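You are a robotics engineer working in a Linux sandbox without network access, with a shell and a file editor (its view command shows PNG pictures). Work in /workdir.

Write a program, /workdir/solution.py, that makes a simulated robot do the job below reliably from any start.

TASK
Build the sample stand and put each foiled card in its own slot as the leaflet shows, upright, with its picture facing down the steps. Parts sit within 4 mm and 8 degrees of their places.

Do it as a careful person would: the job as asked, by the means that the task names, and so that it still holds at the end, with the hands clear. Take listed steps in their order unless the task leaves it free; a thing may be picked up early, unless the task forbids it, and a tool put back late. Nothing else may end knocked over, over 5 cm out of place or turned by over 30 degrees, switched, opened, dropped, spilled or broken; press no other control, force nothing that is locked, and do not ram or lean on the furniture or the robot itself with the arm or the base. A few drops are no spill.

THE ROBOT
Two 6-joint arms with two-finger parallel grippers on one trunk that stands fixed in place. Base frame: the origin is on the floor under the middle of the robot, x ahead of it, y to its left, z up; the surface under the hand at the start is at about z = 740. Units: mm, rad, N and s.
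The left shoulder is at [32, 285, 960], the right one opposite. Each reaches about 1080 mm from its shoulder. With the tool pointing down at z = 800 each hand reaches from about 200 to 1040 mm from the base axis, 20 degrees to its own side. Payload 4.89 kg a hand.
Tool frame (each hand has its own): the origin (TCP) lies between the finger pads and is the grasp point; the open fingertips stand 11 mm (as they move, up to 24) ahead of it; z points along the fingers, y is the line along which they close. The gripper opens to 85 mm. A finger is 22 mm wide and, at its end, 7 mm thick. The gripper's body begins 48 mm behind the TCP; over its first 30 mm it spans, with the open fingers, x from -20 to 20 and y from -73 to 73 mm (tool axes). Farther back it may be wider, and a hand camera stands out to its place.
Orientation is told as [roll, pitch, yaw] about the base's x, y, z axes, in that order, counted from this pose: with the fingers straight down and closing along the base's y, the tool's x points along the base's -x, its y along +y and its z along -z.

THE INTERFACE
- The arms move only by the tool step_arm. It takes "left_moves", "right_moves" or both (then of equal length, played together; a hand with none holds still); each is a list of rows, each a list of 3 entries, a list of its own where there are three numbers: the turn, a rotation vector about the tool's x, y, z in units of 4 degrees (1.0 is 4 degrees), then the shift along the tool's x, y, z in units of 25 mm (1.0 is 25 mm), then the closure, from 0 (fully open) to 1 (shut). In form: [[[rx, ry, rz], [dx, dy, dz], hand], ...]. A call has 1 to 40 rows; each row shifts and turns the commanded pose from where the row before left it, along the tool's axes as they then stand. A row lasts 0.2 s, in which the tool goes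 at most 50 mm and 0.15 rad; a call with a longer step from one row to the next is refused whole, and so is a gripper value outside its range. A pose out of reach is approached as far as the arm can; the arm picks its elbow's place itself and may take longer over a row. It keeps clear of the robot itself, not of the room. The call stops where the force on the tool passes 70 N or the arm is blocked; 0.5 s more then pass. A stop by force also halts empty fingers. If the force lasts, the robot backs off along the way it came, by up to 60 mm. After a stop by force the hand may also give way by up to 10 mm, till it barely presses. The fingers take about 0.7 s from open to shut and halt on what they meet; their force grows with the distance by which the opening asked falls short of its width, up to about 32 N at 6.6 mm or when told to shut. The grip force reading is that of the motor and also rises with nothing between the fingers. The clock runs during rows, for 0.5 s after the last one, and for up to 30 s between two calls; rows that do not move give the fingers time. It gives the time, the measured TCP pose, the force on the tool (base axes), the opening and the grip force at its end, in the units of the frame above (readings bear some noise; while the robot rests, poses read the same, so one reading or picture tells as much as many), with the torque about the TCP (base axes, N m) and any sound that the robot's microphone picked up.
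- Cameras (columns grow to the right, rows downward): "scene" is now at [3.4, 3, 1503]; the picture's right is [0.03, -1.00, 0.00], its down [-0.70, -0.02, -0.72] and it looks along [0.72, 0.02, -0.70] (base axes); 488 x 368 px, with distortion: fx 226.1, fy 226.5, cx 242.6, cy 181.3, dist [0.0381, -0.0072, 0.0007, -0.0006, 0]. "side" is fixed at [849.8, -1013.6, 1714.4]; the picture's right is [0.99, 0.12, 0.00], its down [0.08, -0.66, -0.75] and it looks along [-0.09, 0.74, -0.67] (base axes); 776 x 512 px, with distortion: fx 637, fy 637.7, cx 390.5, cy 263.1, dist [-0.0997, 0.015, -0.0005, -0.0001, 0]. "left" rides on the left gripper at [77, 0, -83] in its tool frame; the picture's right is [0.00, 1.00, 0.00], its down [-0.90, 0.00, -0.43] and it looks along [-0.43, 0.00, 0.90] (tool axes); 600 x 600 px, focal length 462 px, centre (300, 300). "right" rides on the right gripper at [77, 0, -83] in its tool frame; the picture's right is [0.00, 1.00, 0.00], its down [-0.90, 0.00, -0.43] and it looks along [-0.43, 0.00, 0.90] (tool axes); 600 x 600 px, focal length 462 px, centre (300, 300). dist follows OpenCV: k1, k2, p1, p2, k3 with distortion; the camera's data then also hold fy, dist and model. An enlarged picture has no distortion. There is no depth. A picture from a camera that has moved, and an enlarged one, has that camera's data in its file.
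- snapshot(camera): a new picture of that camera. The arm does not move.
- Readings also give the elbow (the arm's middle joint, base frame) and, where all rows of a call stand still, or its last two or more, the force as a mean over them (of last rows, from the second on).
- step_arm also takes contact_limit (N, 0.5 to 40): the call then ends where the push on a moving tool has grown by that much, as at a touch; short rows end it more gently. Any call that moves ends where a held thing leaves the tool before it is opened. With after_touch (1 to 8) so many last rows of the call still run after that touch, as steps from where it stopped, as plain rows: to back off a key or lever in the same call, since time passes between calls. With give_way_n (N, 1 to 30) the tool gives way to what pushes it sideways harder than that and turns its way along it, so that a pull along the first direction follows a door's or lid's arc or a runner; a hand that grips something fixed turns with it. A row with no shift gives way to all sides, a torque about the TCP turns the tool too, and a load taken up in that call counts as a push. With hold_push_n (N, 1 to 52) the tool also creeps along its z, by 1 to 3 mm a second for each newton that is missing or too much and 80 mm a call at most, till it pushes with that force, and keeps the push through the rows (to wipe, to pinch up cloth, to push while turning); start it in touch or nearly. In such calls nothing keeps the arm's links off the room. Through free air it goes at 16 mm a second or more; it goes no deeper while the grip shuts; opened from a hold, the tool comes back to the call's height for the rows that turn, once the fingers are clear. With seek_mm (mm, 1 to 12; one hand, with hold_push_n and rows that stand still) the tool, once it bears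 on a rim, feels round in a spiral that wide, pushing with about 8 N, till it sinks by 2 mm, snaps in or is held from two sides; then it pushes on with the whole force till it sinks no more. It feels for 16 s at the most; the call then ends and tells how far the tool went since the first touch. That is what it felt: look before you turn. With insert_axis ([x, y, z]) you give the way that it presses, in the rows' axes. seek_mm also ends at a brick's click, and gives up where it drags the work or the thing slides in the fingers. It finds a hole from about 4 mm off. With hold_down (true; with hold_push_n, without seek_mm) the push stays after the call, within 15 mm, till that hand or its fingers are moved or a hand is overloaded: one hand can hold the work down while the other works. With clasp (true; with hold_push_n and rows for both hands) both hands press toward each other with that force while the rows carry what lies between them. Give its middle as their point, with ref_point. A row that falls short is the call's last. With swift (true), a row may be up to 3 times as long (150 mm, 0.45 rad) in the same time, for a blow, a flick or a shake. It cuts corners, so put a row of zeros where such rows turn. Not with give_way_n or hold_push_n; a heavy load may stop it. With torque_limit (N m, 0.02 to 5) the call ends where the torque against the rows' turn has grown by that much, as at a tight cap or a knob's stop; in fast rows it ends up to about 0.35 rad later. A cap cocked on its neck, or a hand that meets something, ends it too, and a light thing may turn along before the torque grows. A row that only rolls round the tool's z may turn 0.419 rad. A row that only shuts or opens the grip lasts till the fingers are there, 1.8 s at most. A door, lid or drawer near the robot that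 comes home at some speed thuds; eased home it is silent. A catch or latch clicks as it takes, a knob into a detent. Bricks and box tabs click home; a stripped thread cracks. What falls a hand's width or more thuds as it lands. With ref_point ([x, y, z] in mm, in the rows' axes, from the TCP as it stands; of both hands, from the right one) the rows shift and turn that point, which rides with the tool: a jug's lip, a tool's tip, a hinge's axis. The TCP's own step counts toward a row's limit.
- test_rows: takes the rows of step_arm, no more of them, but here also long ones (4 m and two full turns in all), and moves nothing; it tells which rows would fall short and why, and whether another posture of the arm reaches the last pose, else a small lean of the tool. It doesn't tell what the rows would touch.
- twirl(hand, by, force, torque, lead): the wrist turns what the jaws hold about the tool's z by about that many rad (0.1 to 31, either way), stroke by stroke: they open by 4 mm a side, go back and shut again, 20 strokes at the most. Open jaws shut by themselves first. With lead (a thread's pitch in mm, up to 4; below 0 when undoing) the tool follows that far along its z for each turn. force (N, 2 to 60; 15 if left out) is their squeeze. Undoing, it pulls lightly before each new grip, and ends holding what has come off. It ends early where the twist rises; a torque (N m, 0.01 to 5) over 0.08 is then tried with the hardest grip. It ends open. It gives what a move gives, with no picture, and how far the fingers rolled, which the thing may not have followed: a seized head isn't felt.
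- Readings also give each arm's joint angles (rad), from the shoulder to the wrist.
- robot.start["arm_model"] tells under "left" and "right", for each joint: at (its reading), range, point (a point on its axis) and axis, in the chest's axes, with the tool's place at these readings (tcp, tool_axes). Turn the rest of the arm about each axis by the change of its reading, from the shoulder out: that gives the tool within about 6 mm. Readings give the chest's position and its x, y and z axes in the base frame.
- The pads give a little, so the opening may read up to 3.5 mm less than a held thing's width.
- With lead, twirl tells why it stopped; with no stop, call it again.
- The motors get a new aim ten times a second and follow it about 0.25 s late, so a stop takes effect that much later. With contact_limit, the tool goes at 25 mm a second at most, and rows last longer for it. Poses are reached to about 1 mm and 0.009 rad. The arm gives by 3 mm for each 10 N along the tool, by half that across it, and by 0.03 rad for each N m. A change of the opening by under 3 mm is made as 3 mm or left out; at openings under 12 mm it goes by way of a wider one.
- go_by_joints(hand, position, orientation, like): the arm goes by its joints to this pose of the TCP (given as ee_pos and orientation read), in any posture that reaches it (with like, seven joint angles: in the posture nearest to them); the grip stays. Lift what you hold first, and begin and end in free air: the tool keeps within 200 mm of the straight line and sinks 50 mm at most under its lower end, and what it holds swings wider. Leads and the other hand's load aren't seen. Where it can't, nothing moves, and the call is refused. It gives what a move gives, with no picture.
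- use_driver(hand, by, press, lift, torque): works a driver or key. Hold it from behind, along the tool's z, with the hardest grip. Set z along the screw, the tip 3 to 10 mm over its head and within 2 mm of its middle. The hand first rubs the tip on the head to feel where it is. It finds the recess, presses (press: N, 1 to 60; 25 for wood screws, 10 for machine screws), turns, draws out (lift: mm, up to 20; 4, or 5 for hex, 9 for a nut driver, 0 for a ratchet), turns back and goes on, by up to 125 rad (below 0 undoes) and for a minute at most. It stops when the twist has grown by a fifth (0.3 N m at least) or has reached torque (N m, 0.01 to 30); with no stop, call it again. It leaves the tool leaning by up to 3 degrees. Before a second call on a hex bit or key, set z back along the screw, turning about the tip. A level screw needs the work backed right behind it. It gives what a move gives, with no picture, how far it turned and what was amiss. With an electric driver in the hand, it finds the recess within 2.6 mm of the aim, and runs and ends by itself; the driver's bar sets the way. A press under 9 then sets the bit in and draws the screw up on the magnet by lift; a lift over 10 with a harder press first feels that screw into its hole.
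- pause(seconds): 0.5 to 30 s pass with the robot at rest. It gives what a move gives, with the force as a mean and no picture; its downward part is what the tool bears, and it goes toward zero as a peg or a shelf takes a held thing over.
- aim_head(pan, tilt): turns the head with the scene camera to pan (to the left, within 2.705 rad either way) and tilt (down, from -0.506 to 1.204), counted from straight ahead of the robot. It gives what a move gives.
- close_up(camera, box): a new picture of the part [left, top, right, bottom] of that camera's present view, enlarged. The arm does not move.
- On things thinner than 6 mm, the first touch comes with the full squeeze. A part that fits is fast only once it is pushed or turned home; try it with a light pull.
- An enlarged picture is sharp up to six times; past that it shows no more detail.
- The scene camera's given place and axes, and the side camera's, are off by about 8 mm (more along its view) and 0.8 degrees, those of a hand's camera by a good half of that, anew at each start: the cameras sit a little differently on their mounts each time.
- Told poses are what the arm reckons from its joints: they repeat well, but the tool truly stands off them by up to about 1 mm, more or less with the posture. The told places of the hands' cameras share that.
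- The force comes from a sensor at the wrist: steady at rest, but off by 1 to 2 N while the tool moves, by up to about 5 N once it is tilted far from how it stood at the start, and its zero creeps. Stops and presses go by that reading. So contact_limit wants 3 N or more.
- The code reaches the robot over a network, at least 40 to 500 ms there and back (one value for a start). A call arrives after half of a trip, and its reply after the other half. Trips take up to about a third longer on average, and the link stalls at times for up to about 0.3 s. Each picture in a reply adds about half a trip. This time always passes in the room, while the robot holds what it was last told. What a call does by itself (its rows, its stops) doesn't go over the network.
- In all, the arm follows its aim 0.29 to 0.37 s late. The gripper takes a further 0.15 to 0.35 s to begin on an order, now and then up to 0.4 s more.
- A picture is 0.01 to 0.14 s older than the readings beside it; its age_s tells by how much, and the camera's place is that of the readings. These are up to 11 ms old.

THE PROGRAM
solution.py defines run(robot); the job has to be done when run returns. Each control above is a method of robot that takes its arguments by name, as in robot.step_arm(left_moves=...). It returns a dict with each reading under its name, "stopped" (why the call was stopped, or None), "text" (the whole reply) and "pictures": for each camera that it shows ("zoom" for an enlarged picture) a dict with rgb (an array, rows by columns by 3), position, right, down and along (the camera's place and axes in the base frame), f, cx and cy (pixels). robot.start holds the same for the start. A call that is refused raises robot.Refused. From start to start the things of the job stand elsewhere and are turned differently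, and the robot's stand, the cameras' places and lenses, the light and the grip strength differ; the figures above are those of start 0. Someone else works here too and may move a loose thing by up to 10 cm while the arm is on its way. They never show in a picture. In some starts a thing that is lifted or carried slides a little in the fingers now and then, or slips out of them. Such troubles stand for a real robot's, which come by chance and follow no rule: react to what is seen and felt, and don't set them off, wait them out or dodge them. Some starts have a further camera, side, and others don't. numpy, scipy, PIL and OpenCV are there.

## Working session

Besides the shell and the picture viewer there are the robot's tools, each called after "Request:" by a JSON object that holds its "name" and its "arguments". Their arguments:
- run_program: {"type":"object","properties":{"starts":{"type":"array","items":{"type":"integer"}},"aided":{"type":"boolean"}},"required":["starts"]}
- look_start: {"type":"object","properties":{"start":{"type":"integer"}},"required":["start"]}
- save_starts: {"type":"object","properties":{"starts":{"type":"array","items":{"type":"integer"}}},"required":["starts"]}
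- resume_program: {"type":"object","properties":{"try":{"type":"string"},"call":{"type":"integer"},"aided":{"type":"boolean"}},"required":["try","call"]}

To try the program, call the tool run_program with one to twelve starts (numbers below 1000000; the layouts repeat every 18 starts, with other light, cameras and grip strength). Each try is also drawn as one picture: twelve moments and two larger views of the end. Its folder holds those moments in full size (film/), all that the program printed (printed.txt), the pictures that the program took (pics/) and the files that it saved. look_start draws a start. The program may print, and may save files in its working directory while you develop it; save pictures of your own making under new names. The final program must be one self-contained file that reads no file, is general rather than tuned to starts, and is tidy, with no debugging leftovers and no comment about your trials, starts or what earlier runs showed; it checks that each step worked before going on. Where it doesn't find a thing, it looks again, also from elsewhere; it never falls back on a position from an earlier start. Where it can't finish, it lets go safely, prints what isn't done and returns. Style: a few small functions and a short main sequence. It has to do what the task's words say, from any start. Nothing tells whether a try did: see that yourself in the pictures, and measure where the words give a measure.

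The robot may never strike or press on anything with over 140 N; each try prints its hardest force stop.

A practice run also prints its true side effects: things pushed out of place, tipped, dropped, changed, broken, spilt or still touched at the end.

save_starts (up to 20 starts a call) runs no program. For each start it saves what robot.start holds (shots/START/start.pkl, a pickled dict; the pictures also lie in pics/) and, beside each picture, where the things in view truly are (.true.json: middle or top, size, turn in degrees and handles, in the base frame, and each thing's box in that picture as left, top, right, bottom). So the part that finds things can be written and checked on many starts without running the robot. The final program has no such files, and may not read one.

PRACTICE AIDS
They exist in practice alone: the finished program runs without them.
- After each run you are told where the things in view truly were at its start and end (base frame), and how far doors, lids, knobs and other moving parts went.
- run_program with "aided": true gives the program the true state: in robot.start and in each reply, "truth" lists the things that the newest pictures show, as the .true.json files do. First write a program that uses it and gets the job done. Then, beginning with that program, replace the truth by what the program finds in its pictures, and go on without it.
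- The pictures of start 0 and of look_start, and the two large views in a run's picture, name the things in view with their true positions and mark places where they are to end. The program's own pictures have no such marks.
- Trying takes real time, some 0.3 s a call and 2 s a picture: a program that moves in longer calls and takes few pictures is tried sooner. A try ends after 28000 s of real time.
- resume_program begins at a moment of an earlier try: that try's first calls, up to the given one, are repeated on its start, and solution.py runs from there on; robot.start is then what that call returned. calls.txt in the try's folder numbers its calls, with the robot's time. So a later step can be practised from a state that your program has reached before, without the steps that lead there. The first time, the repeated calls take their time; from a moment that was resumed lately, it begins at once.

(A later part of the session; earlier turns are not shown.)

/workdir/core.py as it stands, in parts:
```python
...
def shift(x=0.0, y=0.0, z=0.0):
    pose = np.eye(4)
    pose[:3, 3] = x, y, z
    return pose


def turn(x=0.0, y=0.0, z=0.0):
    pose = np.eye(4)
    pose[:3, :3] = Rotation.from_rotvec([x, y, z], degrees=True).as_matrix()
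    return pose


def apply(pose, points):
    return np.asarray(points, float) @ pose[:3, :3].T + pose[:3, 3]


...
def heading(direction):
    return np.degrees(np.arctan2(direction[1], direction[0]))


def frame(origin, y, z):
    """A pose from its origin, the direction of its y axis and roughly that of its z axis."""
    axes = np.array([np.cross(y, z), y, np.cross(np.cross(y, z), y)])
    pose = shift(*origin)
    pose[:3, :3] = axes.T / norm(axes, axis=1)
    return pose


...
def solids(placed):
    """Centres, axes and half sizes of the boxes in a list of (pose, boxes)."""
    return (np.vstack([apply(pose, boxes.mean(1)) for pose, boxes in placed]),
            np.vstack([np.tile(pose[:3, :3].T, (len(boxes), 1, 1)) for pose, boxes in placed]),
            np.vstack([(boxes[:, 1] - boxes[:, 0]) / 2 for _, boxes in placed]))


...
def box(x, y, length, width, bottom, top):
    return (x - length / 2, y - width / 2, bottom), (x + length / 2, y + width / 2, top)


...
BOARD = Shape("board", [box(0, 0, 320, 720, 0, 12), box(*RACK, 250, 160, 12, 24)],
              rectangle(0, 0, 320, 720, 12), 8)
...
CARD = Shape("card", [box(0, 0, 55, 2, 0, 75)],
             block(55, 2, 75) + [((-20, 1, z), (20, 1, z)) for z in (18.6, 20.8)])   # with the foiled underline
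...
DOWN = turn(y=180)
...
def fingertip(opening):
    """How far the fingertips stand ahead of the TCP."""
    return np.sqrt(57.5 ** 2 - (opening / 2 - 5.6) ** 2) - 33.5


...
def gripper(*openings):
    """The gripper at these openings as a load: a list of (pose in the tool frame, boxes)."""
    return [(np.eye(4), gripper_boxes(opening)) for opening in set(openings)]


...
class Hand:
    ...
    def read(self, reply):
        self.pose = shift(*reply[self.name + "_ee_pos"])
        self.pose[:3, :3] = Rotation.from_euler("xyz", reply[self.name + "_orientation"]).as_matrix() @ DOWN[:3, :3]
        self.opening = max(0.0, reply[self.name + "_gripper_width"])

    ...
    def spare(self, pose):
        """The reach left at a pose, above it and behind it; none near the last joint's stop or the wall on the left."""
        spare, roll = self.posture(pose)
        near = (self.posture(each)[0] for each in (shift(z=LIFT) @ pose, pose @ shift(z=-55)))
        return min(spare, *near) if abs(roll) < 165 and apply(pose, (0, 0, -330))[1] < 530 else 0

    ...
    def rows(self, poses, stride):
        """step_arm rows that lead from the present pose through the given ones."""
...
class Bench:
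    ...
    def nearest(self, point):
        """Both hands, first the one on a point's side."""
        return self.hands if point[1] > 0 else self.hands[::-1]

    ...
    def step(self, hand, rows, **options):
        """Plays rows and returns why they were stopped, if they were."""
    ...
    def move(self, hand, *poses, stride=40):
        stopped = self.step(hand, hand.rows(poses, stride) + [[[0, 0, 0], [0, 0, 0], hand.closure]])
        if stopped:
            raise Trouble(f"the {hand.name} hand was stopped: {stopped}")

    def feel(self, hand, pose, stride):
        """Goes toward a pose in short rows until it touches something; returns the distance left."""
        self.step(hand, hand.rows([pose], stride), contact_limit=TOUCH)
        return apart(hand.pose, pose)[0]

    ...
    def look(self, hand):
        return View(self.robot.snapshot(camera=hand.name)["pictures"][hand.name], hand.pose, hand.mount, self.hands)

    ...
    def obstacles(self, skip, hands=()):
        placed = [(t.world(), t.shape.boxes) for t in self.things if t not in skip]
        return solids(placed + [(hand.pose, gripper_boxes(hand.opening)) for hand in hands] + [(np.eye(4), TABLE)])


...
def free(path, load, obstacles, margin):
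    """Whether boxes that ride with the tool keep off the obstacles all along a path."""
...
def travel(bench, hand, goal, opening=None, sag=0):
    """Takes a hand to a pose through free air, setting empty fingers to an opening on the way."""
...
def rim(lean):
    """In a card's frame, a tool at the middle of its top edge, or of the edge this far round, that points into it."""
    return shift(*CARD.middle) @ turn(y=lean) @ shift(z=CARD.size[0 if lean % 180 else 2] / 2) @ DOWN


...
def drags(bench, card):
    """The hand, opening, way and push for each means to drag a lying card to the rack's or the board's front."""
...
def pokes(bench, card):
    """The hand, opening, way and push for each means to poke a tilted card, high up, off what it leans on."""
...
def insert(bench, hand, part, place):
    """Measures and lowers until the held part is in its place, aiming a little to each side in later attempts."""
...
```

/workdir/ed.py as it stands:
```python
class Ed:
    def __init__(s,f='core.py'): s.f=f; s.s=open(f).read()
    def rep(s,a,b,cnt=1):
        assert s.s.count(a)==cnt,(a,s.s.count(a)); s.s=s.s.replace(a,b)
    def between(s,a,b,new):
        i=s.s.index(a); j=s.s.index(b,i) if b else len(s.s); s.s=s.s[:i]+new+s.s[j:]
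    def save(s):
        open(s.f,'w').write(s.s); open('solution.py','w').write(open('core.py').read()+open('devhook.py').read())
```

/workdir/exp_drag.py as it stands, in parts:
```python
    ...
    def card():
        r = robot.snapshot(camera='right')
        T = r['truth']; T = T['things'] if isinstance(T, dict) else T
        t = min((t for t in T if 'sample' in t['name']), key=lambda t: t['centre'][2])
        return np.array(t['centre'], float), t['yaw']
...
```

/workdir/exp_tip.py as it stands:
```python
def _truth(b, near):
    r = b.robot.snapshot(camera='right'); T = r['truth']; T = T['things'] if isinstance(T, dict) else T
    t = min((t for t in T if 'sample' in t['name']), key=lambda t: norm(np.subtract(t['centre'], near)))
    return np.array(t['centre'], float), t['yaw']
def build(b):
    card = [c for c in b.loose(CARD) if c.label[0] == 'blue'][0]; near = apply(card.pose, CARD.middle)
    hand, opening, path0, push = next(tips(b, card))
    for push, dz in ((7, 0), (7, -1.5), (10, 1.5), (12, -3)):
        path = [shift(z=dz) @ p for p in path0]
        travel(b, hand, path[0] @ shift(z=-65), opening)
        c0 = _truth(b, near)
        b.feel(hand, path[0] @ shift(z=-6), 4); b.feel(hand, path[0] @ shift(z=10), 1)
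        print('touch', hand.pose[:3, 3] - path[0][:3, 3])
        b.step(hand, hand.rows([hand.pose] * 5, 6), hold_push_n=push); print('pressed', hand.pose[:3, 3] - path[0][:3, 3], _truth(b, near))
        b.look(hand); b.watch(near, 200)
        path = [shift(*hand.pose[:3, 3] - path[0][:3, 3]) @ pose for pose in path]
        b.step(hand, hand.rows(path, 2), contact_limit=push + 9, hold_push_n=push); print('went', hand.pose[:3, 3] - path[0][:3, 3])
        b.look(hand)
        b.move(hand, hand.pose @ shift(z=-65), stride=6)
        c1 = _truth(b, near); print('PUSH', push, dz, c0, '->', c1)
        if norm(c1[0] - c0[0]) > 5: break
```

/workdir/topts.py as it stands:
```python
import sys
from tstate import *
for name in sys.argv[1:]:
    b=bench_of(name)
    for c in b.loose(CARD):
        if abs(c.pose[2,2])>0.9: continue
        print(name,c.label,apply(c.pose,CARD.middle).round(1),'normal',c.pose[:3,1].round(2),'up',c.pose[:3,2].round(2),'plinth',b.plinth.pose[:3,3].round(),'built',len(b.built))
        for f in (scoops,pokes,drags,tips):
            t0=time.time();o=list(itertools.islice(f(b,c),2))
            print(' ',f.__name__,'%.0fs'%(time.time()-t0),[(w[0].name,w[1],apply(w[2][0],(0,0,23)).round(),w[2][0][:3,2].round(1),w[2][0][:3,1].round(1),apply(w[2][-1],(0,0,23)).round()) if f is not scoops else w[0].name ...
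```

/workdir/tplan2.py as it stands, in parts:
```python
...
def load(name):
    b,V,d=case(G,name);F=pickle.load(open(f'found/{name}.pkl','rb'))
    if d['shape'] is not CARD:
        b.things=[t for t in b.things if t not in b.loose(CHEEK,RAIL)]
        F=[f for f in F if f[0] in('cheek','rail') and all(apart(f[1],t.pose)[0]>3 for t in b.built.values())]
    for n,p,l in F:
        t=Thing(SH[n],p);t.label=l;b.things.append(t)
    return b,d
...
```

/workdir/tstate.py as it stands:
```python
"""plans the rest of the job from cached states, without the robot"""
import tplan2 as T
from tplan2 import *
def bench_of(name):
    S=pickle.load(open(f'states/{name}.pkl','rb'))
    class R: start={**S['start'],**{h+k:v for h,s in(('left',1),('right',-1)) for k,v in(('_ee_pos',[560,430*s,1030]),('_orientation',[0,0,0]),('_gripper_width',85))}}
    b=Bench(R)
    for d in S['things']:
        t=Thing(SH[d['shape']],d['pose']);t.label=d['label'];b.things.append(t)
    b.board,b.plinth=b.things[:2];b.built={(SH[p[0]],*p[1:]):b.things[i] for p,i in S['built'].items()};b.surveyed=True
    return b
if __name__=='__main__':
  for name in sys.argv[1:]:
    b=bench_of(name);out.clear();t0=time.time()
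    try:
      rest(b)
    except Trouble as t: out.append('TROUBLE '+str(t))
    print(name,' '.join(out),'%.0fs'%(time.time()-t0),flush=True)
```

Request:
{"name": "resume_program", "arguments": {"try": "039_start4012", "call": 423, "aided": true}}

```text
start 4012: the program ran to its end; ended at 1018 s after 48 calls; force stops 0; side effects: none; picture: runs/043_start4012/film.png
truly, at the start (base frame, mm): stepped cheek middle [720.0, 305.0, 798.0], turned -90.0 degrees; stepped cheek middle [886.0, 305.0, 798.0], turned -90.0 degrees; card rail middle [803.0, 240.0, 761.0], turned 0.0 degrees; flower sample middle [753.0, -333.0, 789.0], turned -90.0 degrees; star sample middle [853.0, -247.0, 789.0], turned -90.0 degrees; wreath sample middle [703.0, -247.0, 789.0], turned -90.0 degrees; card rail middle [803.0, 185.0, 761.0], turned 0.0 degrees; star sample middle [803.0, -333.0, 789.0], turned -90.0 degrees; wreath sample middle [903.0, -247.0, 789.0], turned -90.0 degrees; flower sample middle [703.0, -333.0, 789.0], turned -90.0 degrees; card rail middle [803.0, 130.0, 761.0], turned 0.0 degrees; wreath sample middle [803.0, -247.0, 789.0], turned -90.0 degrees; flower sample middle [753.0, -247.0, 789.0], turned -90.0 degrees; star sample middle [853.0, -333.0, 789.0], turned -90.0 degrees; stand plinth middle [813.0, -45.0, 761.0], turned -90.0 degrees
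truly, at the end (base frame, mm): stepped cheek middle [813.0, -150.0, 806.0], turned -90.0 degrees; stepped cheek middle [813.0, 60.0, 806.0], turned -90.0 degrees; card rail middle [768.0, -45.0, 799.0], turned 90.0 degrees; flower sample middle [768.0, 19.0, 833.0], turned -90.0 degrees; star sample middle [793.0, -55.0, 796.0], turned 0.0 degrees; wreath sample middle [768.0, -109.0, 833.0], turned -90.0 degrees; card rail middle [813.0, -45.0, 825.0], turned -90.0 degrees; star sample middle [820.0, -168.0, 777.0], turned -90.0 degrees; wreath sample middle [811.0, -45.0, 859.0], turned -90.0 degrees; flower sample middle [814.0, -109.0, 859.0], turned -90.0 degrees; card rail middle [857.0, -44.0, 851.0], turned 90.0 degrees; wreath sample middle [854.0, 20.0, 885.0], turned -90.0 degrees; flower sample middle [857.0, -44.0, 885.0], turned -90.0 degrees; star sample middle [857.0, -108.0, 885.0], turned -90.0 degrees; stand plinth middle [813.0, -45.0, 761.0], turned -90.0 degrees; work board middle [803.0, -25.0, 752.0], turned -90.0 degrees
), 0.0)
   #39 feel went [ 33.7   0.1 -48.1] left 0.79 F [-1.2, -2.4, 1.3] T [0.28, 0.0, 0.2] 
   #40 STOP stopped in row 9 (right hand): touch
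   #40 feel went [ 3.3 -0.1 -3.4] left 11.37 F [-1.6, -2.6, 2.2] T [0.29, -0.03, 0.23] 
touch [-0.16  0.69  1.51]
pressed [0.54 0.99 0.01] (array([794., -55., 796.]), 0.0)
went [ -8.2   0.  -10.2]
PUSH 12 -3 (array([794., -56., 796.]), 0.0) -> (array([793., -55., 796.]), 0.0)
The stand is built and all nine cards are in their slots.



                                                                                                                                                                                                                                                                                                                                                                                                                                                                                                                                                                                                                                                                                                                                                                                                                                                                                                                                                                                                                                                                                                                                                                                                                                                                                                                                                                                                                                                                                                                                                                                                                                                                                                                                                                                                                                                                                                                                                                                                                                                                                
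cpu 1.7 calls 49
```

```bash
cd /workdir && grep -E "touch \[|pressed|went \[.*\]$|PUSH" runs/043_start4012/printed.txt | cut -c1-160; grep -nE "snapshot|close_up" runs/043_start4012/calls.txt | tail -22 | tr '\n' ';'; cat show.py
```

```text
touch [-0.06  0.09  1.71]
pressed [0.24 0.19 1.71] (array([794., -56., 796.]), 0.0)
went [-13.6   0.5 -13.6]
PUSH 7 0 (array([794., -56., 797.]), 0.0) -> (array([794., -56., 796.]), 0.0)
touch [-0.06 -0.11  0.11]
pressed [ 0.04 -0.11 -0.09] (array([794., -56., 796.]), 0.0)
went [-12.8   0.1 -10.5]
PUSH 7 -1.5 (array([794., -56., 796.]), 0.0) -> (array([794., -56., 796.]), 0.0)
touch [0.44 0.59 0.11]
pressed [0.84 0.69 0.01] (array([794., -56., 796.]), 0.0)
went [ -9.9  -0.5 -13.5]
PUSH 10 1.5 (array([794., -56., 796.]), 0.0) -> (array([794., -56., 796.]), 0.0)
touch [-0.16  0.69  1.51]
pressed [0.54 0.99 0.01] (array([794., -55., 796.]), 0.0)
went [ -8.2   0.  -10.2]
PUSH 12 -3 (array([794., -56., 796.]), 0.0) -> (array([793., -55., 796.]), 0.0)
430:430 959.5 s snapshot;431:431 959.7 s close_up;433:433 963.2 s snapshot;435:435 966.5 s snapshot;437:437 968.3 s snapshot;441:441 976.2 s snapshot;442:442 976.4 s snapshot;443:443 976.6 s close_up;445:445 980.1 s snapshot;447:447 983.4 s snapshot;449:449 985.1 s snapshot;453:453 993.5 s snapshot;454:454 993.6 s snapshot;455:455 993.8 s close_up;457:457 997.3 s snapshot;459:459 1000.6 s snapshot;461:461 1002.4 s snapshot;465:465 1010.4 s snapshot;466:466 1010.6 s snapshot;467:467 1010.8 s close_up;469:469 1014.3 s snapshot;471:471 1017.6 s snapshot;"""show.py RUN n n n : raw pictures of these calls"""
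import sys
from replay import *
log=load(sys.argv[1]);ids=list(map(int,sys.argv[2:]))
if not ids: ids=[i for i,l in enumerate(log) if i and 'pictures' in l[2] and l[2]['pictures']]
ims=[list(dec(log[i][2])['pictures'].values())[0]['rgb'] for i in ids]
c=min(len(ims),4 if len(ims)>6 else 3 if len(ims)>4 else 2)
montage(ims,'pics/m.png',c,{1:1000,2:900,3:660,4:500}[c],ids)
```

```bash
cd /workdir && python3 show.py 043_start4012 7 8 10 19 20 22
```

```text
(no output)
```

View /workdir/pics/m.png

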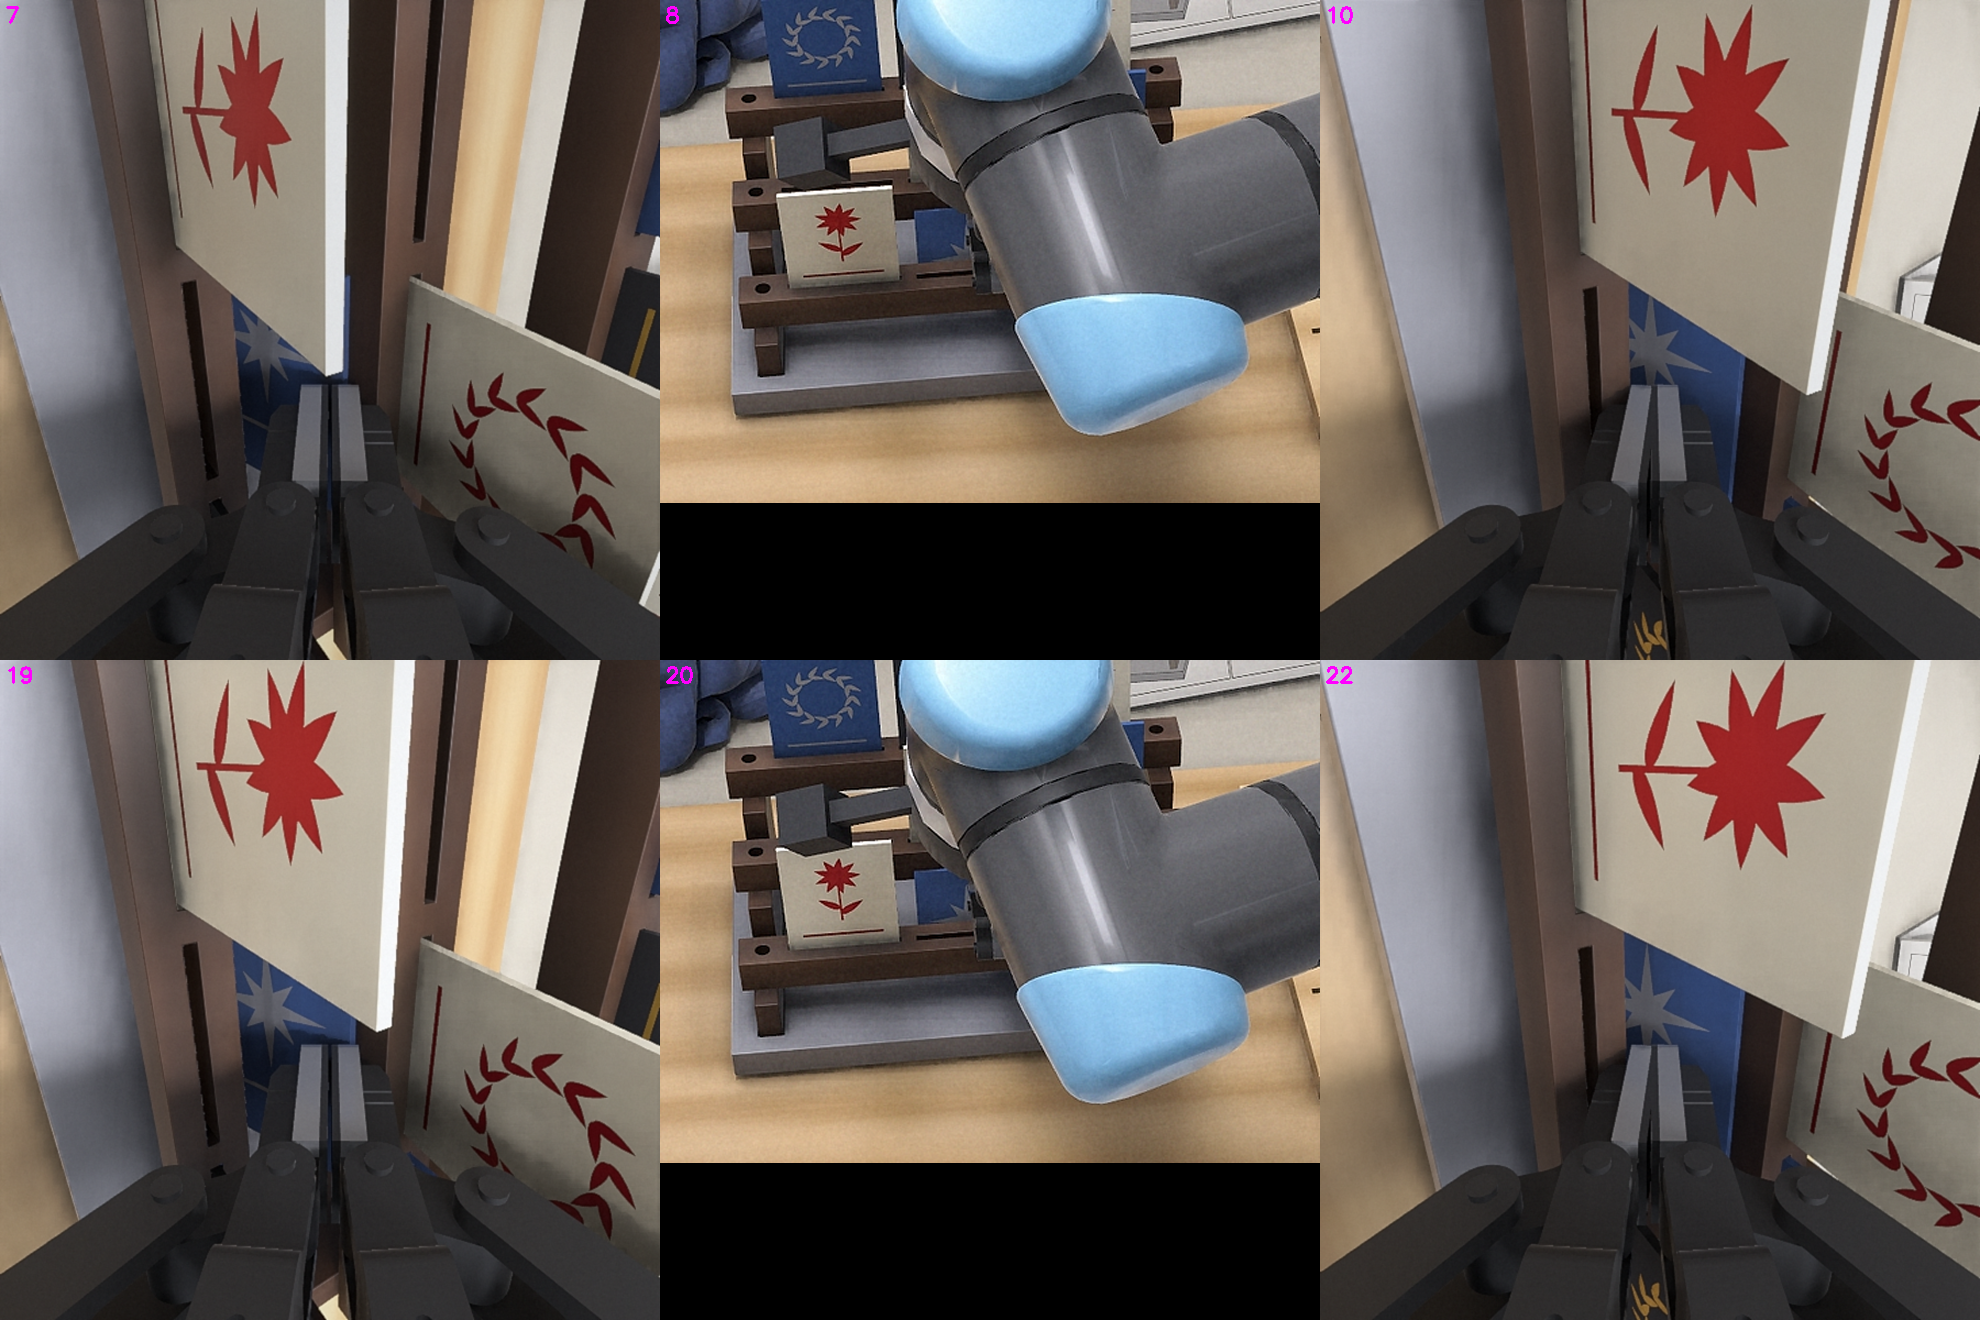

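```bash
cd /workdir && python3 - <<'EOF'
s=open('exp_tip.py').read()
i=s.index("    for push, dz in")
s=s[:i]+'''    for push, dx in ((5, 1), (5, 0), (8, 1), (0, 1), (8, -1)):
        path = path0
        travel(b, hand, shift(z=4) @ path[0] @ shift(z=-65), opening)
        c0 = _truth(b, near)
        b.feel(hand, shift(z=4) @ path[0] @ shift(z=-6), 4); b.feel(hand, shift(dx, 0, 4) @ path[0], 1)
        print('touch', hand.pose[:3, 3] - path[0][:3, 3])
        b.feel(hand, shift(z=-12) @ hand.pose, 0.8)
        print('pressed', hand.pose[:3, 3] - path[0][:3, 3], _truth(b, near))
        b.look(hand)
        path = [shift(*hand.pose[:3, 3] - path[0][:3, 3]) @ pose for pose in path]
        opt = dict(hold_push_n=push, insert_axis=(-hand.pose[2, :3]).tolist()) if push else {}
        b.step(hand, hand.rows([hand.pose] * 3 + path, 2), contact_limit=push + 9, **opt); print('went', hand.pose[:3, 3] - path[0][:3, 3])
        b.look(hand)
        b.move(hand, hand.pose @ shift(z=-65), stride=6)
        c1 = _truth(b, near); print('PUSH', push, dx, c0, '->', c1)
        if norm(c1[0] - c0[0]) > 5: break
'''
open('exp_tip.py','w').write(s)
EOF
python3 mkstate.py 039_start4012:423 exp_tip.py
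```

```text
423 t 945.9 built 12 held []
```

Request:
{"name": "resume_program", "arguments": {"try": "039_start4012", "call": 423, "aided": true}}

```text
start 4012: the program ran to its end; ended at 1040 s after 55 calls; force stops 0; side effects: none; picture: runs/044_start4012/film.png
truly, at the start (base frame, mm): stepped cheek middle [720.0, 305.0, 798.0], turned -90.0 degrees; stepped cheek middle [886.0, 305.0, 798.0], turned -90.0 degrees; card rail middle [803.0, 240.0, 761.0], turned 0.0 degrees; flower sample middle [753.0, -333.0, 789.0], turned -90.0 degrees; star sample middle [853.0, -247.0, 789.0], turned -90.0 degrees; wreath sample middle [703.0, -247.0, 789.0], turned -90.0 degrees; card rail middle [803.0, 185.0, 761.0], turned 0.0 degrees; star sample middle [803.0, -333.0, 789.0], turned -90.0 degrees; wreath sample middle [903.0, -247.0, 789.0], turned -90.0 degrees; flower sample middle [703.0, -333.0, 789.0], turned -90.0 degrees; card rail middle [803.0, 130.0, 761.0], turned 0.0 degrees; wreath sample middle [803.0, -247.0, 789.0], turned -90.0 degrees; flower sample middle [753.0, -247.0, 789.0], turned -90.0 degrees; star sample middle [853.0, -333.0, 789.0], turned -90.0 degrees; stand plinth middle [813.0, -45.0, 761.0], turned -90.0 degrees
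truly, at the end (base frame, mm): stepped cheek middle [813.0, -150.0, 806.0], turned -90.0 degrees; stepped cheek middle [813.0, 60.0, 806.0], turned -90.0 degrees; card rail middle [768.0, -45.0, 799.0], turned 90.0 degrees; flower sample middle [768.0, 19.0, 833.0], turned -90.0 degrees; star sample middle [794.0, -56.0, 797.0], turned 0.0 degrees; wreath sample middle [768.0, -109.0, 833.0], turned -90.0 degrees; card rail middle [813.0, -45.0, 825.0], turned -90.0 degrees; star sample middle [820.0, -168.0, 777.0], turned -90.0 degrees; wreath sample middle [814.0, -45.0, 859.0], turned -90.0 degrees; flower sample middle [814.0, -109.0, 859.0], turned -90.0 degrees; card rail middle [857.0, -44.0, 851.0], turned 90.0 degrees; wreath sample middle [855.0, 20.0, 885.0], turned -90.0 degrees; flower sample middle [857.0, -44.0, 885.0], turned -90.0 degrees; star sample middle [859.0, -108.0, 885.0], turned -90.0 degrees; stand plinth middle [813.0, -45.0, 761.0], turned -90.0 degrees; work board middle [803.0, -25.0, 752.0], turned -90.0 degrees
21] 
   #48 feel went [ 1.3 -0.1 -4.6] left 1.26 F [-1.2, -2.6, 1.6] T [0.34, 0.02, 0.24] 
touch [-2.06 -0.31  4.61]
   #49 STOP stopped in row 16 (right hand): touch
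   #49 feel went [  0.1  -0.2 -10. ] left 2.01 F [-2.0, -2.2, 1.9] T [0.28, 0.04, 0.19] 
pressed [-1.96 -0.51 -5.39] (array([794., -56., 796.]), 0.0)
went [-21.5   0.4  -6.4]
PUSH 8 -1 (array([794., -56., 796.]), 0.0) -> (array([794., -56., 797.]), 0.0)
The stand is built and all nine cards are in their slots.



                                                                                                                                                                                                                                                                                                                                                                                                                                                                                                                                                                                                                                                                                                                                                                                                                                                                                                                                                                                                                                                                                                                                                                                                                                                                                                                                                                                                                                                                                                                                                                                                                                                                                                                                                                                                                                                                                                                                                                                                                                                                                
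cpu 1.9 calls 56
```

```bash
cd /workdir && cut -c1-160 runs/044_start4012/printed.txt | head -60
```

```text
RESUMED 423 945.9 945.9
   #3 feel went [ 34.1  -1.7 -47.7] left 1.16 F [-1.6, -2.6, 1.4] T [0.32, -0.05, 0.23] 
   #4 feel went [ 3.6  0.5 -5.7] left 0.78 F [-1.7, -2.5, 1.2] T [0.31, -0.09, 0.23] 
touch [ 0.34 -0.41  3.91]
   #5 STOP stopped in row 7 (right hand): touch
   #5 feel went [-0.1  0.1 -1.8] left 10.20 F [-2.0, -2.4, 2.4] T [0.28, -0.04, 0.21] 
pressed [ 0.24 -0.31  2.11] (array([794., -56., 797.]), 0.0)
went [-22.5   0.5  -9.9]
PUSH 5 1 (array([794., -56., 797.]), 0.0) -> (array([794., -56., 796.]), 0.0)
   #14 feel went [ 34.    0.4 -47.5] left 0.36 F [-1.5, -2.7, 1.4] T [0.31, -0.04, 0.24] 
   #15 feel went [ 3.8  0.7 -5.1] left 0.81 F [-1.2, -2.7, 1.3] T [0.32, 0.0, 0.24] 
touch [0.54 0.59 4.11]
   #16 STOP stopped in row 8 (right hand): touch
   #16 feel went [-0.7 -0.2 -2.6] left 9.43 F [-2.3, -2.8, 2.1] T [0.33, -0.03, 0.25] 
pressed [-0.16  0.39  1.51] (array([794., -56., 796.]), 0.0)
went [-23.2  -0.4  -9.9]
PUSH 5 0 (array([794., -56., 796.]), 0.0) -> (array([794., -56., 796.]), 0.0)
   #25 feel went [ 33.    0.  -47.9] left 1.06 F [-1.3, -2.4, 1.6] T [0.29, 0.01, 0.2] 
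   #26 feel went [ 5.7  0.2 -4.6] left 0.57 F [-1.7, -2.5, 1.4] T [0.32, -0.04, 0.21] 
touch [ 1.24 -0.01  4.51]
   #27 STOP stopped in row 8 (right hand): touch
   #27 feel went [-0.4 -0.2 -2. ] left 10.01 F [-1.6, -2.4, 1.9] T [0.3, 0.0, 0.2] 
pressed [ 0.84 -0.21  2.51] (array([794., -56., 796.]), 0.0)
went [-22.5   0.7 -13.8]
PUSH 8 1 (array([794., -56., 796.]), 0.0) -> (array([794., -56., 796.]), 0.0)
   #36 feel went [ 33.7   0.2 -48.1] left 0.75 F [-1.1, -2.5, 1.2] T [0.29, -0.01, 0.22] 
   #37 feel went [ 4.6 -0.5 -5.2] left 0.16 F [-1.6, -1.7, 1.8] T [0.22, 0.03, 0.17] 
touch [0.94 0.09 4.11]
   #38 STOP stopped in row 7 (right hand): touch
   #38 feel went [-0.1  0.  -1.9] left 10.10 F [-1.2, -2.2, 1.8] T [0.27, 0.01, 0.2] 
pressed [0.84 0.09 2.21] (array([794., -56., 796.]), 0.0)
went [-22.3  -0.5   0.3]
PUSH 0 1 (array([794., -56., 796.]), 0.0) -> (array([794., -56., 796.]), 0.0)
   #47 feel went [ 33.9   0.4 -48. ] left 0.37 F [-1.2, -2.5, 1.3] T [0.31, 0.0, 0.21] 
   #48 feel went [ 1.3 -0.1 -4.6] left 1.26 F [-1.2, -2.6, 1.6] T [0.34, 0.02, 0.24] 
touch [-2.06 -0.31  4.61]
   #49 STOP stopped in row 16 (right hand): touch
   #49 feel went [  0.1  -0.2 -10. ] left 2.01 F [-2.0, -2.2, 1.9] T [0.28, 0.04, 0.19] 
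pressed [-1.96 -0.51 -5.39] (array([794., -56., 796.]), 0.0)
went [-21.5   0.4  -6.4]
PUSH 8 -1 (array([794., -56., 796.]), 0.0) -> (array([794., -56., 797.]), 0.0)
The stand is built and all nine cards are in their slots.



                                                                                                                                                                
cpu 1.9 calls 56
```

```bash
cd /workdir && ls -d runs/*start2021* runs/*start2022* runs/*start2018* runs/*start2019*; for d in runs/0[12]*start2021; do echo == $d; grep -E "^AGAIN card|SLID True|Setback|Not done|is built|SURVEY (board|plinth)" $d/printed.txt | grep -vE "normal \[-1\.|normal \[-0.99" | cut -c1-150 | uniq | tail -8; done
```

```text
runs/012_start2018
runs/012_start2019
runs/012_start2021
runs/012_start2022
runs/013_start2021
runs/014_start2019
runs/015_start2022
runs/016_start2018
runs/017_start2019
runs/018_start2021
runs/021_start2019
runs/022_start2019
runs/023_start2021
runs/028_start2022
runs/029_start2021
runs/031_start2021
runs/032_start2018
runs/033_start2021
runs/035_start2022
== runs/012_start2021
SURVEY board None [803.24 -25.1  739.72] [-0.03  0.02 -0.01]
SURVEY plinth None [813.2  -44.99 752.69] [ 0.01  0.01 -0.  ]
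The stand is built and all nine cards are in their slots.
== runs/013_start2021
The stand is built and all nine cards are in their slots.
== runs/018_start2021
The stand is built and all nine cards are in their slots.
== runs/023_start2021
== runs/029_start2021
SLID True [717.72 -91.97 765.99] [-110.09    0.66   89.72] -> [654.23 -91.95 765.99] [-110.07    0.69   89.74] up [-0.94  0.   -0.34]
AGAIN card ('blue', 'star') [717.49 -92.16 766.37] normal [ 0.34 -0.01 -0.94] up [-0.94  0.   -0.34]
SLID True [717.49 -92.16 766.37] [-110.05    0.54   89.76] -> [654.23 -92.14 766.37] [-110.03    0.57   89.79] up [-0.94  0.   -0.34]
AGAIN card ('blue', 'star') [717.5  -91.87 766.19] normal [ 0.34 -0.02 -0.94] up [-0.94 -0.   -0.34]
SLID True [717.5  -91.87 766.19] [-109.92    0.89   89.68] -> [654.23 -91.86 766.19] [-109.9     0.92   89.66] up [-0.94  0.   -0.34]
AGAIN card ('blue', 'star') [717.52 -91.94 765.94] normal [ 0.34 -0.01 -0.94] up [-0.94  0.   -0.34]
Setback: the blue star card of step 1 is not in sight or out of reach.
Not done: blue star card of step 1
```

```bash
cd /workdir && cat > /tmp/e3.py <<'EOF'
from ed import Ed
e=Ed()
e.between("def pokes(bench, card):","# ---------------------------------------------------------------- picking",'''def pokes(bench, card):
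    """The hand, opening, way and push for each means to poke a tilted card, high up, off what it leans on."""
    others, board, up = bench.obstacles([card]), bench.board.pose, np.sign(card.pose[2, 1])
    downhill, body = up * card.pose[:2, 1] / norm(card.pose[:2, 1]), np.array([box(0, up * 4, 43, 2, 6, 69)])
    spots = [card.pose @ rim(lean) @ shift(along) for lean in (0, 90, -90, 180) for along in (0, 20, -20)]
    spots = sorted((spot for spot in spots if spot[:2, 2] @ downhill > -0.3), key=lambda spot: 12 * spot[0, 2] - spot[2, 3])
    for spot, length, drift in itertools.product(spots, (160, 130, 100, 70, 40), (0.5, 0)):
        behind = shift(*spot[:2, 3], board[2, 3]) @ turn(z=heading(spot[:2, 2])) @ shift(-20)
        way = behind[:2, 0] + drift * downhill
        push = shift(*length * way / norm(way))
        if not ((abs(apply(inv(board) @ push @ card.pose, CARD.middle)[:2]) < BOARD.size[:2] / 2 - 20).all()
                and free([np.eye(4), push], [(card.pose, body)], others, 0.5)):
            continue
        for lean, yaw, z, hand in itertools.product(
                (0, 25, -25, 35, -35), (0, 180, 90, -90), (15, 27, 33), bench.nearest(card.pose[:, 3])):
            opening, tips = 8 if yaw % 180 else 30, behind @ shift(z=z + abs(lean) / 5)
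            start = tips @ turn(z=yaw) @ turn(y=lean) @ shift(z=fingertip(opening)) @ DOWN
            if (tips[2, 3] < spot[2, 3] + 2 and min(hand.spare(start), hand.spare(push @ start)) > 10
                    and free([start, start], gripper(opening), solids([(card.pose, CARD.boxes)]), 0)
                    and free([start, start, push @ start], gripper(opening), others, 1)):
                yield hand, opening, [start, push @ start], 4


''')
e.rep('''    ways = itertools.chain(pokes(bench, card) if 6 < tilt < 87 else (), drags(bench, card) if tilt < 45 else (),
                           tips(bench, card) if 55 < tilt < 87 else ())
''','''    ways = itertools.chain(pokes(bench, card) if 6 < tilt < 87 else (), drags(bench, card) if tilt < 45 else ())
''')
e.save()
import pickle,numpy as np
EOF
python3 /tmp/e3.py; sed -i 's/,tips)/)/' topts.py
cat > /tmp/mk.py <<'EOF'
import sys; sys.path.insert(0,'/workdir')
from tstate import *
# variants of a saved state with a card put elsewhere
def variant(src,dst,label,middle,normal,up):
    S=pickle.load(open(f'states/{src}.pkl','rb'))
    for d in S['things']:
        if d['label']==label: d['pose']=frame(middle,normal,up)@shift(z=-37.5);d['holder']=None
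    pickle.dump(S,open(f'states/{dst}.pkl','wb'))
variant('039_start4012_423','v_gap',('black','star'),(845.5,-183.4,764.9),(0.01,-0.4,0.92),(1,0,-0.01))
variant('013_start2021_167','v_ramp',('blue','star'),(717.5,-92,766.2),(0.34,-0.01,-0.94),(-0.94,0,-0.34))
EOF
python3 /tmp/mk.py; python3 topts.py 039_start4012_423 v_gap v_ramp 037_start4007_372
```

```text
039_start4012_423 ('blue', 'star') [793.4 -55.6 797.4] normal [-0.95 -0.    0.3 ] up [-0.  1. -0.] plinth [812. -45. 752.] built 12
  scoops 0s []
  pokes 1s []
  drags 6s []
039_start4012_423 ('black', 'star') [ 819.5 -168.2  778.7] normal [ 0.   -0.91  0.42] up [ 1.  0. -0.] plinth [812. -45. 752.] built 12
  scoops 0s []
  pokes 0s [('right', 8, array([ 877., -169.,  778.]), array([-0. ,  0.4, -0.9]), array([-1., -0.,  0.]), array([ 841., -186.,  778.])), ('right', 8, array([ 877., -169.,  774.]), array([-0. ,  0.6, -0.8]), array([1., 0., 0.]), array([ 841., -187.,  774.]))]
  drags 2s []
v_gap ('blue', 'star') [793.4 -55.6 797.4] normal [-0.95 -0.    0.3 ] up [-0.  1. -0.] plinth [812. -45. 752.] built 12
  scoops 0s []
  pokes 1s []
  drags 6s []
v_gap ('black', 'star') [ 845.5 -183.4  764.9] normal [ 0.01 -0.4   0.92] up [ 1.    0.   -0.01] plinth [812. -45. 752.] built 12
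  scoops 0s []
  pokes 0s [('right', 8, array([ 903., -184.,  760.]), array([-0. ,  0.4, -0.9]), array([-1., -0.,  0.]), array([ 743., -184.,  760.])), ('right', 8, array([ 903., -184.,  762.]), array([-0. ,  0.6, -0.8]), array([1., 0., 0.]), array([ 743., -184.,  762.]))]
  drags 2s []
037_start4007_372 ('black', 'wreath') [ 661.8 -197.3  759.6] normal [ 0.33  0.01 -0.94] up [-0.94 -0.   -0.33] plinth [812.   6. 752.] built 13
  scoops 0s []
  pokes 0s []
  drags 0s [('left', 30, array([ 687., -197.,  766.]), array([-0., -0., -1.]), array([ 0., -1.,  0.]), array([ 714., -179.,  766.])), ('left', 30, array([ 687., -197.,  766.]), array([-0., -0., -1.]), array([ 0., -1.,  0.]), array([ 714., -179.,  766.]))]
```

```bash
cd /workdir && python3 mkstate.py 039_start4012:423 013_start2021:167
```

```text
423 t 945.9 built 12 held []
167 t 358.9 built 5 held []
```

Request:
{"name": "resume_program", "arguments": {"try": "039_start4012", "call": 423}}

```text
start 4012: the program ran to its end; ended at 2119 s after 594 calls; force stops 0; side effects: none; picture: runs/045_start4012/film.png
truly, at the start (base frame, mm): stepped cheek middle [720.0, 305.0, 798.0], turned -90.0 degrees; stepped cheek middle [886.0, 305.0, 798.0], turned -90.0 degrees; card rail middle [803.0, 240.0, 761.0], turned 0.0 degrees; flower sample middle [753.0, -333.0, 789.0], turned -90.0 degrees; star sample middle [853.0, -247.0, 789.0], turned -90.0 degrees; wreath sample middle [703.0, -247.0, 789.0], turned -90.0 degrees; card rail middle [803.0, 185.0, 761.0], turned 0.0 degrees; star sample middle [803.0, -333.0, 789.0], turned -90.0 degrees; wreath sample middle [903.0, -247.0, 789.0], turned -90.0 degrees; flower sample middle [703.0, -333.0, 789.0], turned -90.0 degrees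; card rail middle [803.0, 130.0, 761.0], turned 0.0 degrees; wreath sample middle [803.0, -247.0, 789.0], turned -90.0 degrees; flower sample middle [753.0, -247.0, 789.0], turned -90.0 degrees; star sample middle [853.0, -333.0, 789.0], turned -90.0 degrees; stand plinth middle [813.0, -45.0, 761.0], turned -90.0 degrees
truly, at the end (base frame, mm): stepped cheek middle [812.0, -150.0, 806.0], turned -90.0 degrees; stepped cheek middle [813.0, 60.0, 806.0], turned -90.0 degrees; card rail middle [730.0, -36.0, 782.0], turned 68.0 degrees; flower sample middle [755.0, 15.0, 827.0], turned -112.0 degrees; star sample middle [793.0, -56.0, 797.0], turned 0.0 degrees; wreath sample middle [708.0, -102.0, 804.0], turned -112.0 degrees; card rail middle [813.0, -45.0, 825.0], turned -90.0 degrees; star sample middle [701.0, -184.0, 765.0], turned -90.0 degrees; wreath sample middle [810.0, -46.0, 859.0], turned -90.0 degrees; flower sample middle [810.0, -109.0, 859.0], turned -90.0 degrees; card rail middle [856.0, -45.0, 851.0], turned 90.0 degrees; wreath sample middle [857.0, 19.0, 885.0], turned -90.0 degrees; flower sample middle [856.0, -45.0, 885.0], turned -90.0 degrees; star sample middle [856.0, -109.0, 885.0], turned -90.0 degrees; folded blue t-shirt middle [824.0, 475.0, 771.0], turned -89.0 degrees; folded blue t-shirt middle [823.0, 467.0, 750.0], turned -91.0 degrees
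827.16] normal [-0.93  0.35  0.09] up [ 0.02 -0.2   0.98]
AGAIN rail None [729.78 -36.2  781.44] normal [ 0.93 -0.37 -0.05] up [-0.01 -0.18  0.98]
AGAIN card ('black', 'wreath') [ 707.63 -102.72  804.1 ] normal [-0.93  0.35  0.15] up [ 0.07 -0.22  0.97]
AGAIN lacking [] built 9
Setback: the rail of step 1 is not in sight or out of reach.
Not done: rail of step 1, cream flower card of step 1, blue star card of step 1, black wreath card of step 1, black star card of step 2



                                                                                                                                                                                                                                                                                                                                                                                                                                                                                                                                                                                                                                                                                                                                                                                                                                                                                                                                                                                                                                                                                                                                                                                                                                                                                                                                                                                                                                                                                                                                                                                                                                                                                                                                                                                                                                                                                                                                                                                                 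                                                                               
cpu 601.4 calls 595
```

Request:
{"name": "resume_program", "arguments": {"try": "013_start2021", "call": 167}}

```text
start 2021: the program ran to its end; ended at 1153 s after 339 calls; force stops 0; side effects: none; picture: runs/046_start2021/film.png
truly, at the start (base frame, mm): stepped cheek middle [720.0, 305.0, 798.0], turned -90.0 degrees; stepped cheek middle [886.0, 305.0, 798.0], turned -90.0 degrees; card rail middle [908.0, 264.0, 761.0], turned 174.0 degrees; flower sample middle [753.0, -333.0, 789.0], turned -90.0 degrees; star sample middle [853.0, -247.0, 789.0], turned -90.0 degrees; wreath sample middle [703.0, -247.0, 789.0], turned -90.0 degrees; card rail middle [803.0, 185.0, 761.0], turned 0.0 degrees; star sample middle [803.0, -333.0, 789.0], turned -90.0 degrees; wreath sample middle [903.0, -247.0, 789.0], turned -90.0 degrees; flower sample middle [703.0, -333.0, 789.0], turned -90.0 degrees; card rail middle [803.0, 130.0, 761.0], turned 0.0 degrees; wreath sample middle [803.0, -247.0, 789.0], turned -90.0 degrees; flower sample middle [753.0, -247.0, 789.0], turned -90.0 degrees; star sample middle [853.0, -333.0, 789.0], turned -90.0 degrees; stand plinth middle [813.0, -45.0, 761.0], turned -90.0 degrees; work board middle [803.0, -25.0, 752.0], turned -90.0 degrees
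truly, at the end (base frame, mm): stepped cheek middle [817.0, -150.0, 806.0], turned -89.0 degrees; stepped cheek middle [813.0, 60.0, 806.0], turned -89.0 degrees; card rail middle [860.0, -44.0, 851.0], turned 91.0 degrees; flower sample middle [771.0, 19.0, 833.0], turned -89.0 degrees; star sample middle [770.0, -46.0, 833.0], turned -89.0 degrees; wreath sample middle [773.0, -109.0, 833.0], turned -89.0 degrees; card rail middle [772.0, -45.0, 799.0], turned 91.0 degrees; star sample middle [815.0, 18.0, 859.0], turned -89.0 degrees; wreath sample middle [815.0, -45.0, 859.0], turned -90.0 degrees; flower sample middle [816.0, -109.0, 859.0], turned -89.0 degrees; card rail middle [815.0, -45.0, 825.0], turned 91.0 degrees; wreath sample middle [859.0, 20.0, 885.0], turned -89.0 degrees; flower sample middle [860.0, -43.0, 885.0], turned -90.0 degrees; star sample middle [861.0, -107.0, 885.0], turned -89.0 degrees; folded blue t-shirt middle [824.0, 475.0, 771.0], turned -89.0 degrees; folded blue t-shirt middle [823.0, 466.0, 750.0], turned -91.0 degrees
78]
   SEATED blue flower card of step 2 True 1.19 mm 2.09 deg [ 814.73 -108.52  861.27]
   SEATED blue wreath card of step 3 True 0.40 mm 0.50 deg [858.25  20.09 886.59]
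   SEATED black flower card of step 3 True 0.52 mm 1.19 deg [859.   -43.25 887.15]
   SEATED cream star card of step 3 True 0.96 mm 1.70 deg [ 859.1  -107.24  886.91]
   SEATED blue star card of step 1 True 2.27 mm 2.13 deg [769.28 -45.43 835.34]
The stand is built and all nine cards are in their slots.



                                                                                                                                                                                                                                                                                                                                                                                                                                                                                                                                                                                                                                                                                                                                                                                                                                                                                                                                                                                                                                                                                                                                                                                                                                                                                                                                                                                                                                                                                                                                                                                                                                                                                                                                                                                                                                                                                                                                                                                                                                                                                
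cpu 184.3 calls 340
```

```bash
cd /workdir; for d in runs/045* runs/046*; do echo == $d; grep -E "^AGAIN card|SLID True|Setback|Not done|is built|SCOOP|HANDOVER|STOP" $d/printed.txt | grep -vE "normal \[-1\.|normal \[-0.99|touch" | cut -c1-170 | uniq | head -40; done
```

```text
== runs/045_start4012
AGAIN card ('blue', 'star') [794.21 -55.78 797.37] normal [-0.95  0.    0.32] up [-0.  1. -0.]
AGAIN card ('black', 'star') [ 818.69 -168.35  778.67] normal [ 0.   -0.91  0.41] up [ 1.  0. -0.]
SLID True [ 818.69 -168.35  778.67] [ 90.2  -65.61  89.85] -> [ 782.78 -182.64  770.88] [ 89.95 -65.7   90.3 ] up [1. 0. 0.]
AGAIN card ('blue', 'star') [792.83 -55.44 797.46] normal [-0.95 -0.    0.3 ] up [-0.  1.  0.]
AGAIN card ('black', 'star') [ 791.95 -172.82  775.41] normal [-0.01 -0.81  0.59] up [ 1.   -0.01 -0.  ]
Setback: the card does not go into its place.
AGAIN card ('blue', 'star') [794.13 -55.72 796.9 ] normal [-0.95  0.01  0.3 ] up [ 0.01  1.   -0.01]
AGAIN card ('black', 'star') [ 791.17 -172.99  776.27] normal [-0.   -0.81  0.59] up [ 1.   -0.01 -0.01]
Setback: the card does not go into its place.
AGAIN card ('blue', 'star') [793.96 -55.76 796.68] normal [-0.95  0.01  0.31] up [ 0.01  1.   -0.01]
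AGAIN card ('black', 'star') [ 791.14 -173.15  775.95] normal [ 0.  -0.8  0.6] up [ 1.   -0.01 -0.01]
Setback: the card does not go into its place.
AGAIN card ('blue', 'star') [793.77 -55.73 797.03] normal [-0.95  0.01  0.31] up [ 0.01  1.   -0.01]
AGAIN card ('black', 'star') [ 791.71 -174.82  776.11] normal [-0.   -0.8   0.61] up [ 1.   -0.01 -0.01]
SLID True [ 791.71 -174.82  776.11] [ 91.04 -52.75  88.36] -> [ 691.7  -172.64  776.48] [ 90.44 -52.97  88.8 ] up [ 1.   -0.01 -0.  ]
AGAIN card ('blue', 'star') [794.54 -55.9  796.04] normal [-0.95  0.01  0.32] up [ 0.01  1.   -0.01]
AGAIN card ('black', 'star') [ 700.71 -184.6   765.32] normal [-0.   -0.42  0.91] up [1.   0.   0.01]
AGAIN card ('cream', 'flower') [755.56  13.93 828.07] normal [-0.93  0.35  0.11] up [ 0.04 -0.21  0.98]
Setback: the card does not go into its place.
AGAIN card ('blue', 'star') [793.8  -55.8  796.76] normal [-0.95  0.01  0.32] up [ 0.01  1.   -0.01]
AGAIN card ('black', 'star') [ 700.12 -184.67  765.49] normal [-0.   -0.41  0.91] up [1.   0.   0.01]
AGAIN card ('cream', 'flower') [756.    14.66 827.78] normal [-0.93  0.35  0.1 ] up [ 0.03 -0.2   0.98]
Setback: the rail of step 1 is not in sight or out of reach.
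AGAIN card ('blue', 'star') [793.   -55.93 796.79] normal [-0.95  0.    0.31] up [ 0.  1. -0.]
AGAIN card ('black', 'star') [ 701.25 -184.76  764.84] normal [-0.   -0.42  0.91] up [1. 0. 0.]
AGAIN card ('cream', 'flower') [755.08  14.81 827.44] normal [-0.93  0.35  0.1 ] up [ 0.03 -0.2   0.98]
Setback: the rail of step 1 is not in sight or out of reach.
AGAIN card ('blue', 'star') [792.76 -55.83 796.8 ] normal [-0.95  0.    0.31] up [ 0.  1. -0.]
AGAIN card ('black', 'star') [ 701.04 -184.8   764.7 ] normal [ 0.   -0.42  0.91] up [1. 0. 0.]
AGAIN card ('cream', 'flower') [755.16  14.87 827.21] normal [-0.93  0.35  0.09] up [ 0.02 -0.2   0.98]
Setback: the rail of step 1 is not in sight or out of reach.
AGAIN card ('blue', 'star') [792.79 -55.74 796.7 ] normal [-0.95  0.    0.32] up [ 0.  1. -0.]
AGAIN card ('black', 'star') [ 701.11 -184.98  764.66] normal [ 0.   -0.41  0.91] up [ 1.  0. -0.]
AGAIN card ('cream', 'flower') [755.02  14.88 827.16] normal [-0.93  0.35  0.09] up [ 0.02 -0.2   0.98]
AGAIN card ('black', 'wreath') [ 707.63 -102.72  804.1 ] normal [-0.93  0.35  0.15] up [ 0.07 -0.22  0.97]
Setback: the rail of step 1 is not in sight or out of reach.
Not done: rail of step 1, cream flower card of step 1, blue star card of step 1, black wreath card of step 1, black star card of step 2
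== runs/046_start2021
AGAIN card ('blue', 'star') [722.12 -94.21 767.79] normal [ 0.37 -0.01 -0.93] up [-0.93  0.05 -0.37]
SLID True [722.12 -94.21 767.79] [-111.71   -0.33   87.14] -> [669.41  25.15 756.59] [-111.71   -0.21   87.02] up [-0.93  0.05 -0.37]
AGAIN card ('blue', 'star') [703.5   11.88 763.55] normal [ 0.25 -0.   -0.97] up [-0.95  0.17 -0.25]
SLID True [703.5   11.88 763.55] [-104.36   -2.38   80.61] -> [ 678.62 -144.74  762.93] [-104.34   -2.64   80.75] up [-0.95  0.17 -0.25]
AGAIN card ('blue', 'star') [ 694.08 -132.51  753.87] normal [ 0.   -0.02 -1.  ] up [-0.99 -0.13 -0.  ]
   #261 STOP stopped in row 4 (right hand): the held thing left the tool
Setback: the right hand was stopped: stopped in row 4 (right hand): the held thing left the tool; the commanded pose is now the measured one.
AGAIN card ('blue', 'star') [ 664.87 -132.07  753.95] normal [-0.01 -0.02 -1.  ] up [-1.   -0.07  0.02]
PLAN card ('blue', 'star') SCOOP right tool z [ 0.9   0.05 -0.42] x [ 0.07 -1.    0.02] tips [ 0.  0. 51.] dir [ 0.  0. -1.] spare 396 [ 640.66 -133.    792.45]
HANDOVER from tips [ 0.  0. 51.] dir [ 0.  0. -1.] to left tips [-0.  0. 28.] dir [-0.87  0.   -0.5 ]
HANDOVER from tips [-4. -0. 45.] dir [-0.01 -0.   -1.  ] to left tips [ 0.  0. 29.] dir [ 1.  0. -0.]
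HANDOVER from tips [ 1.  0. 29.] dir [1. 0. 0.] to right tips [ 0.  0. 63.] dir [ 0.  0. -1.]
The stand is built and all nine cards are in their slots.
```

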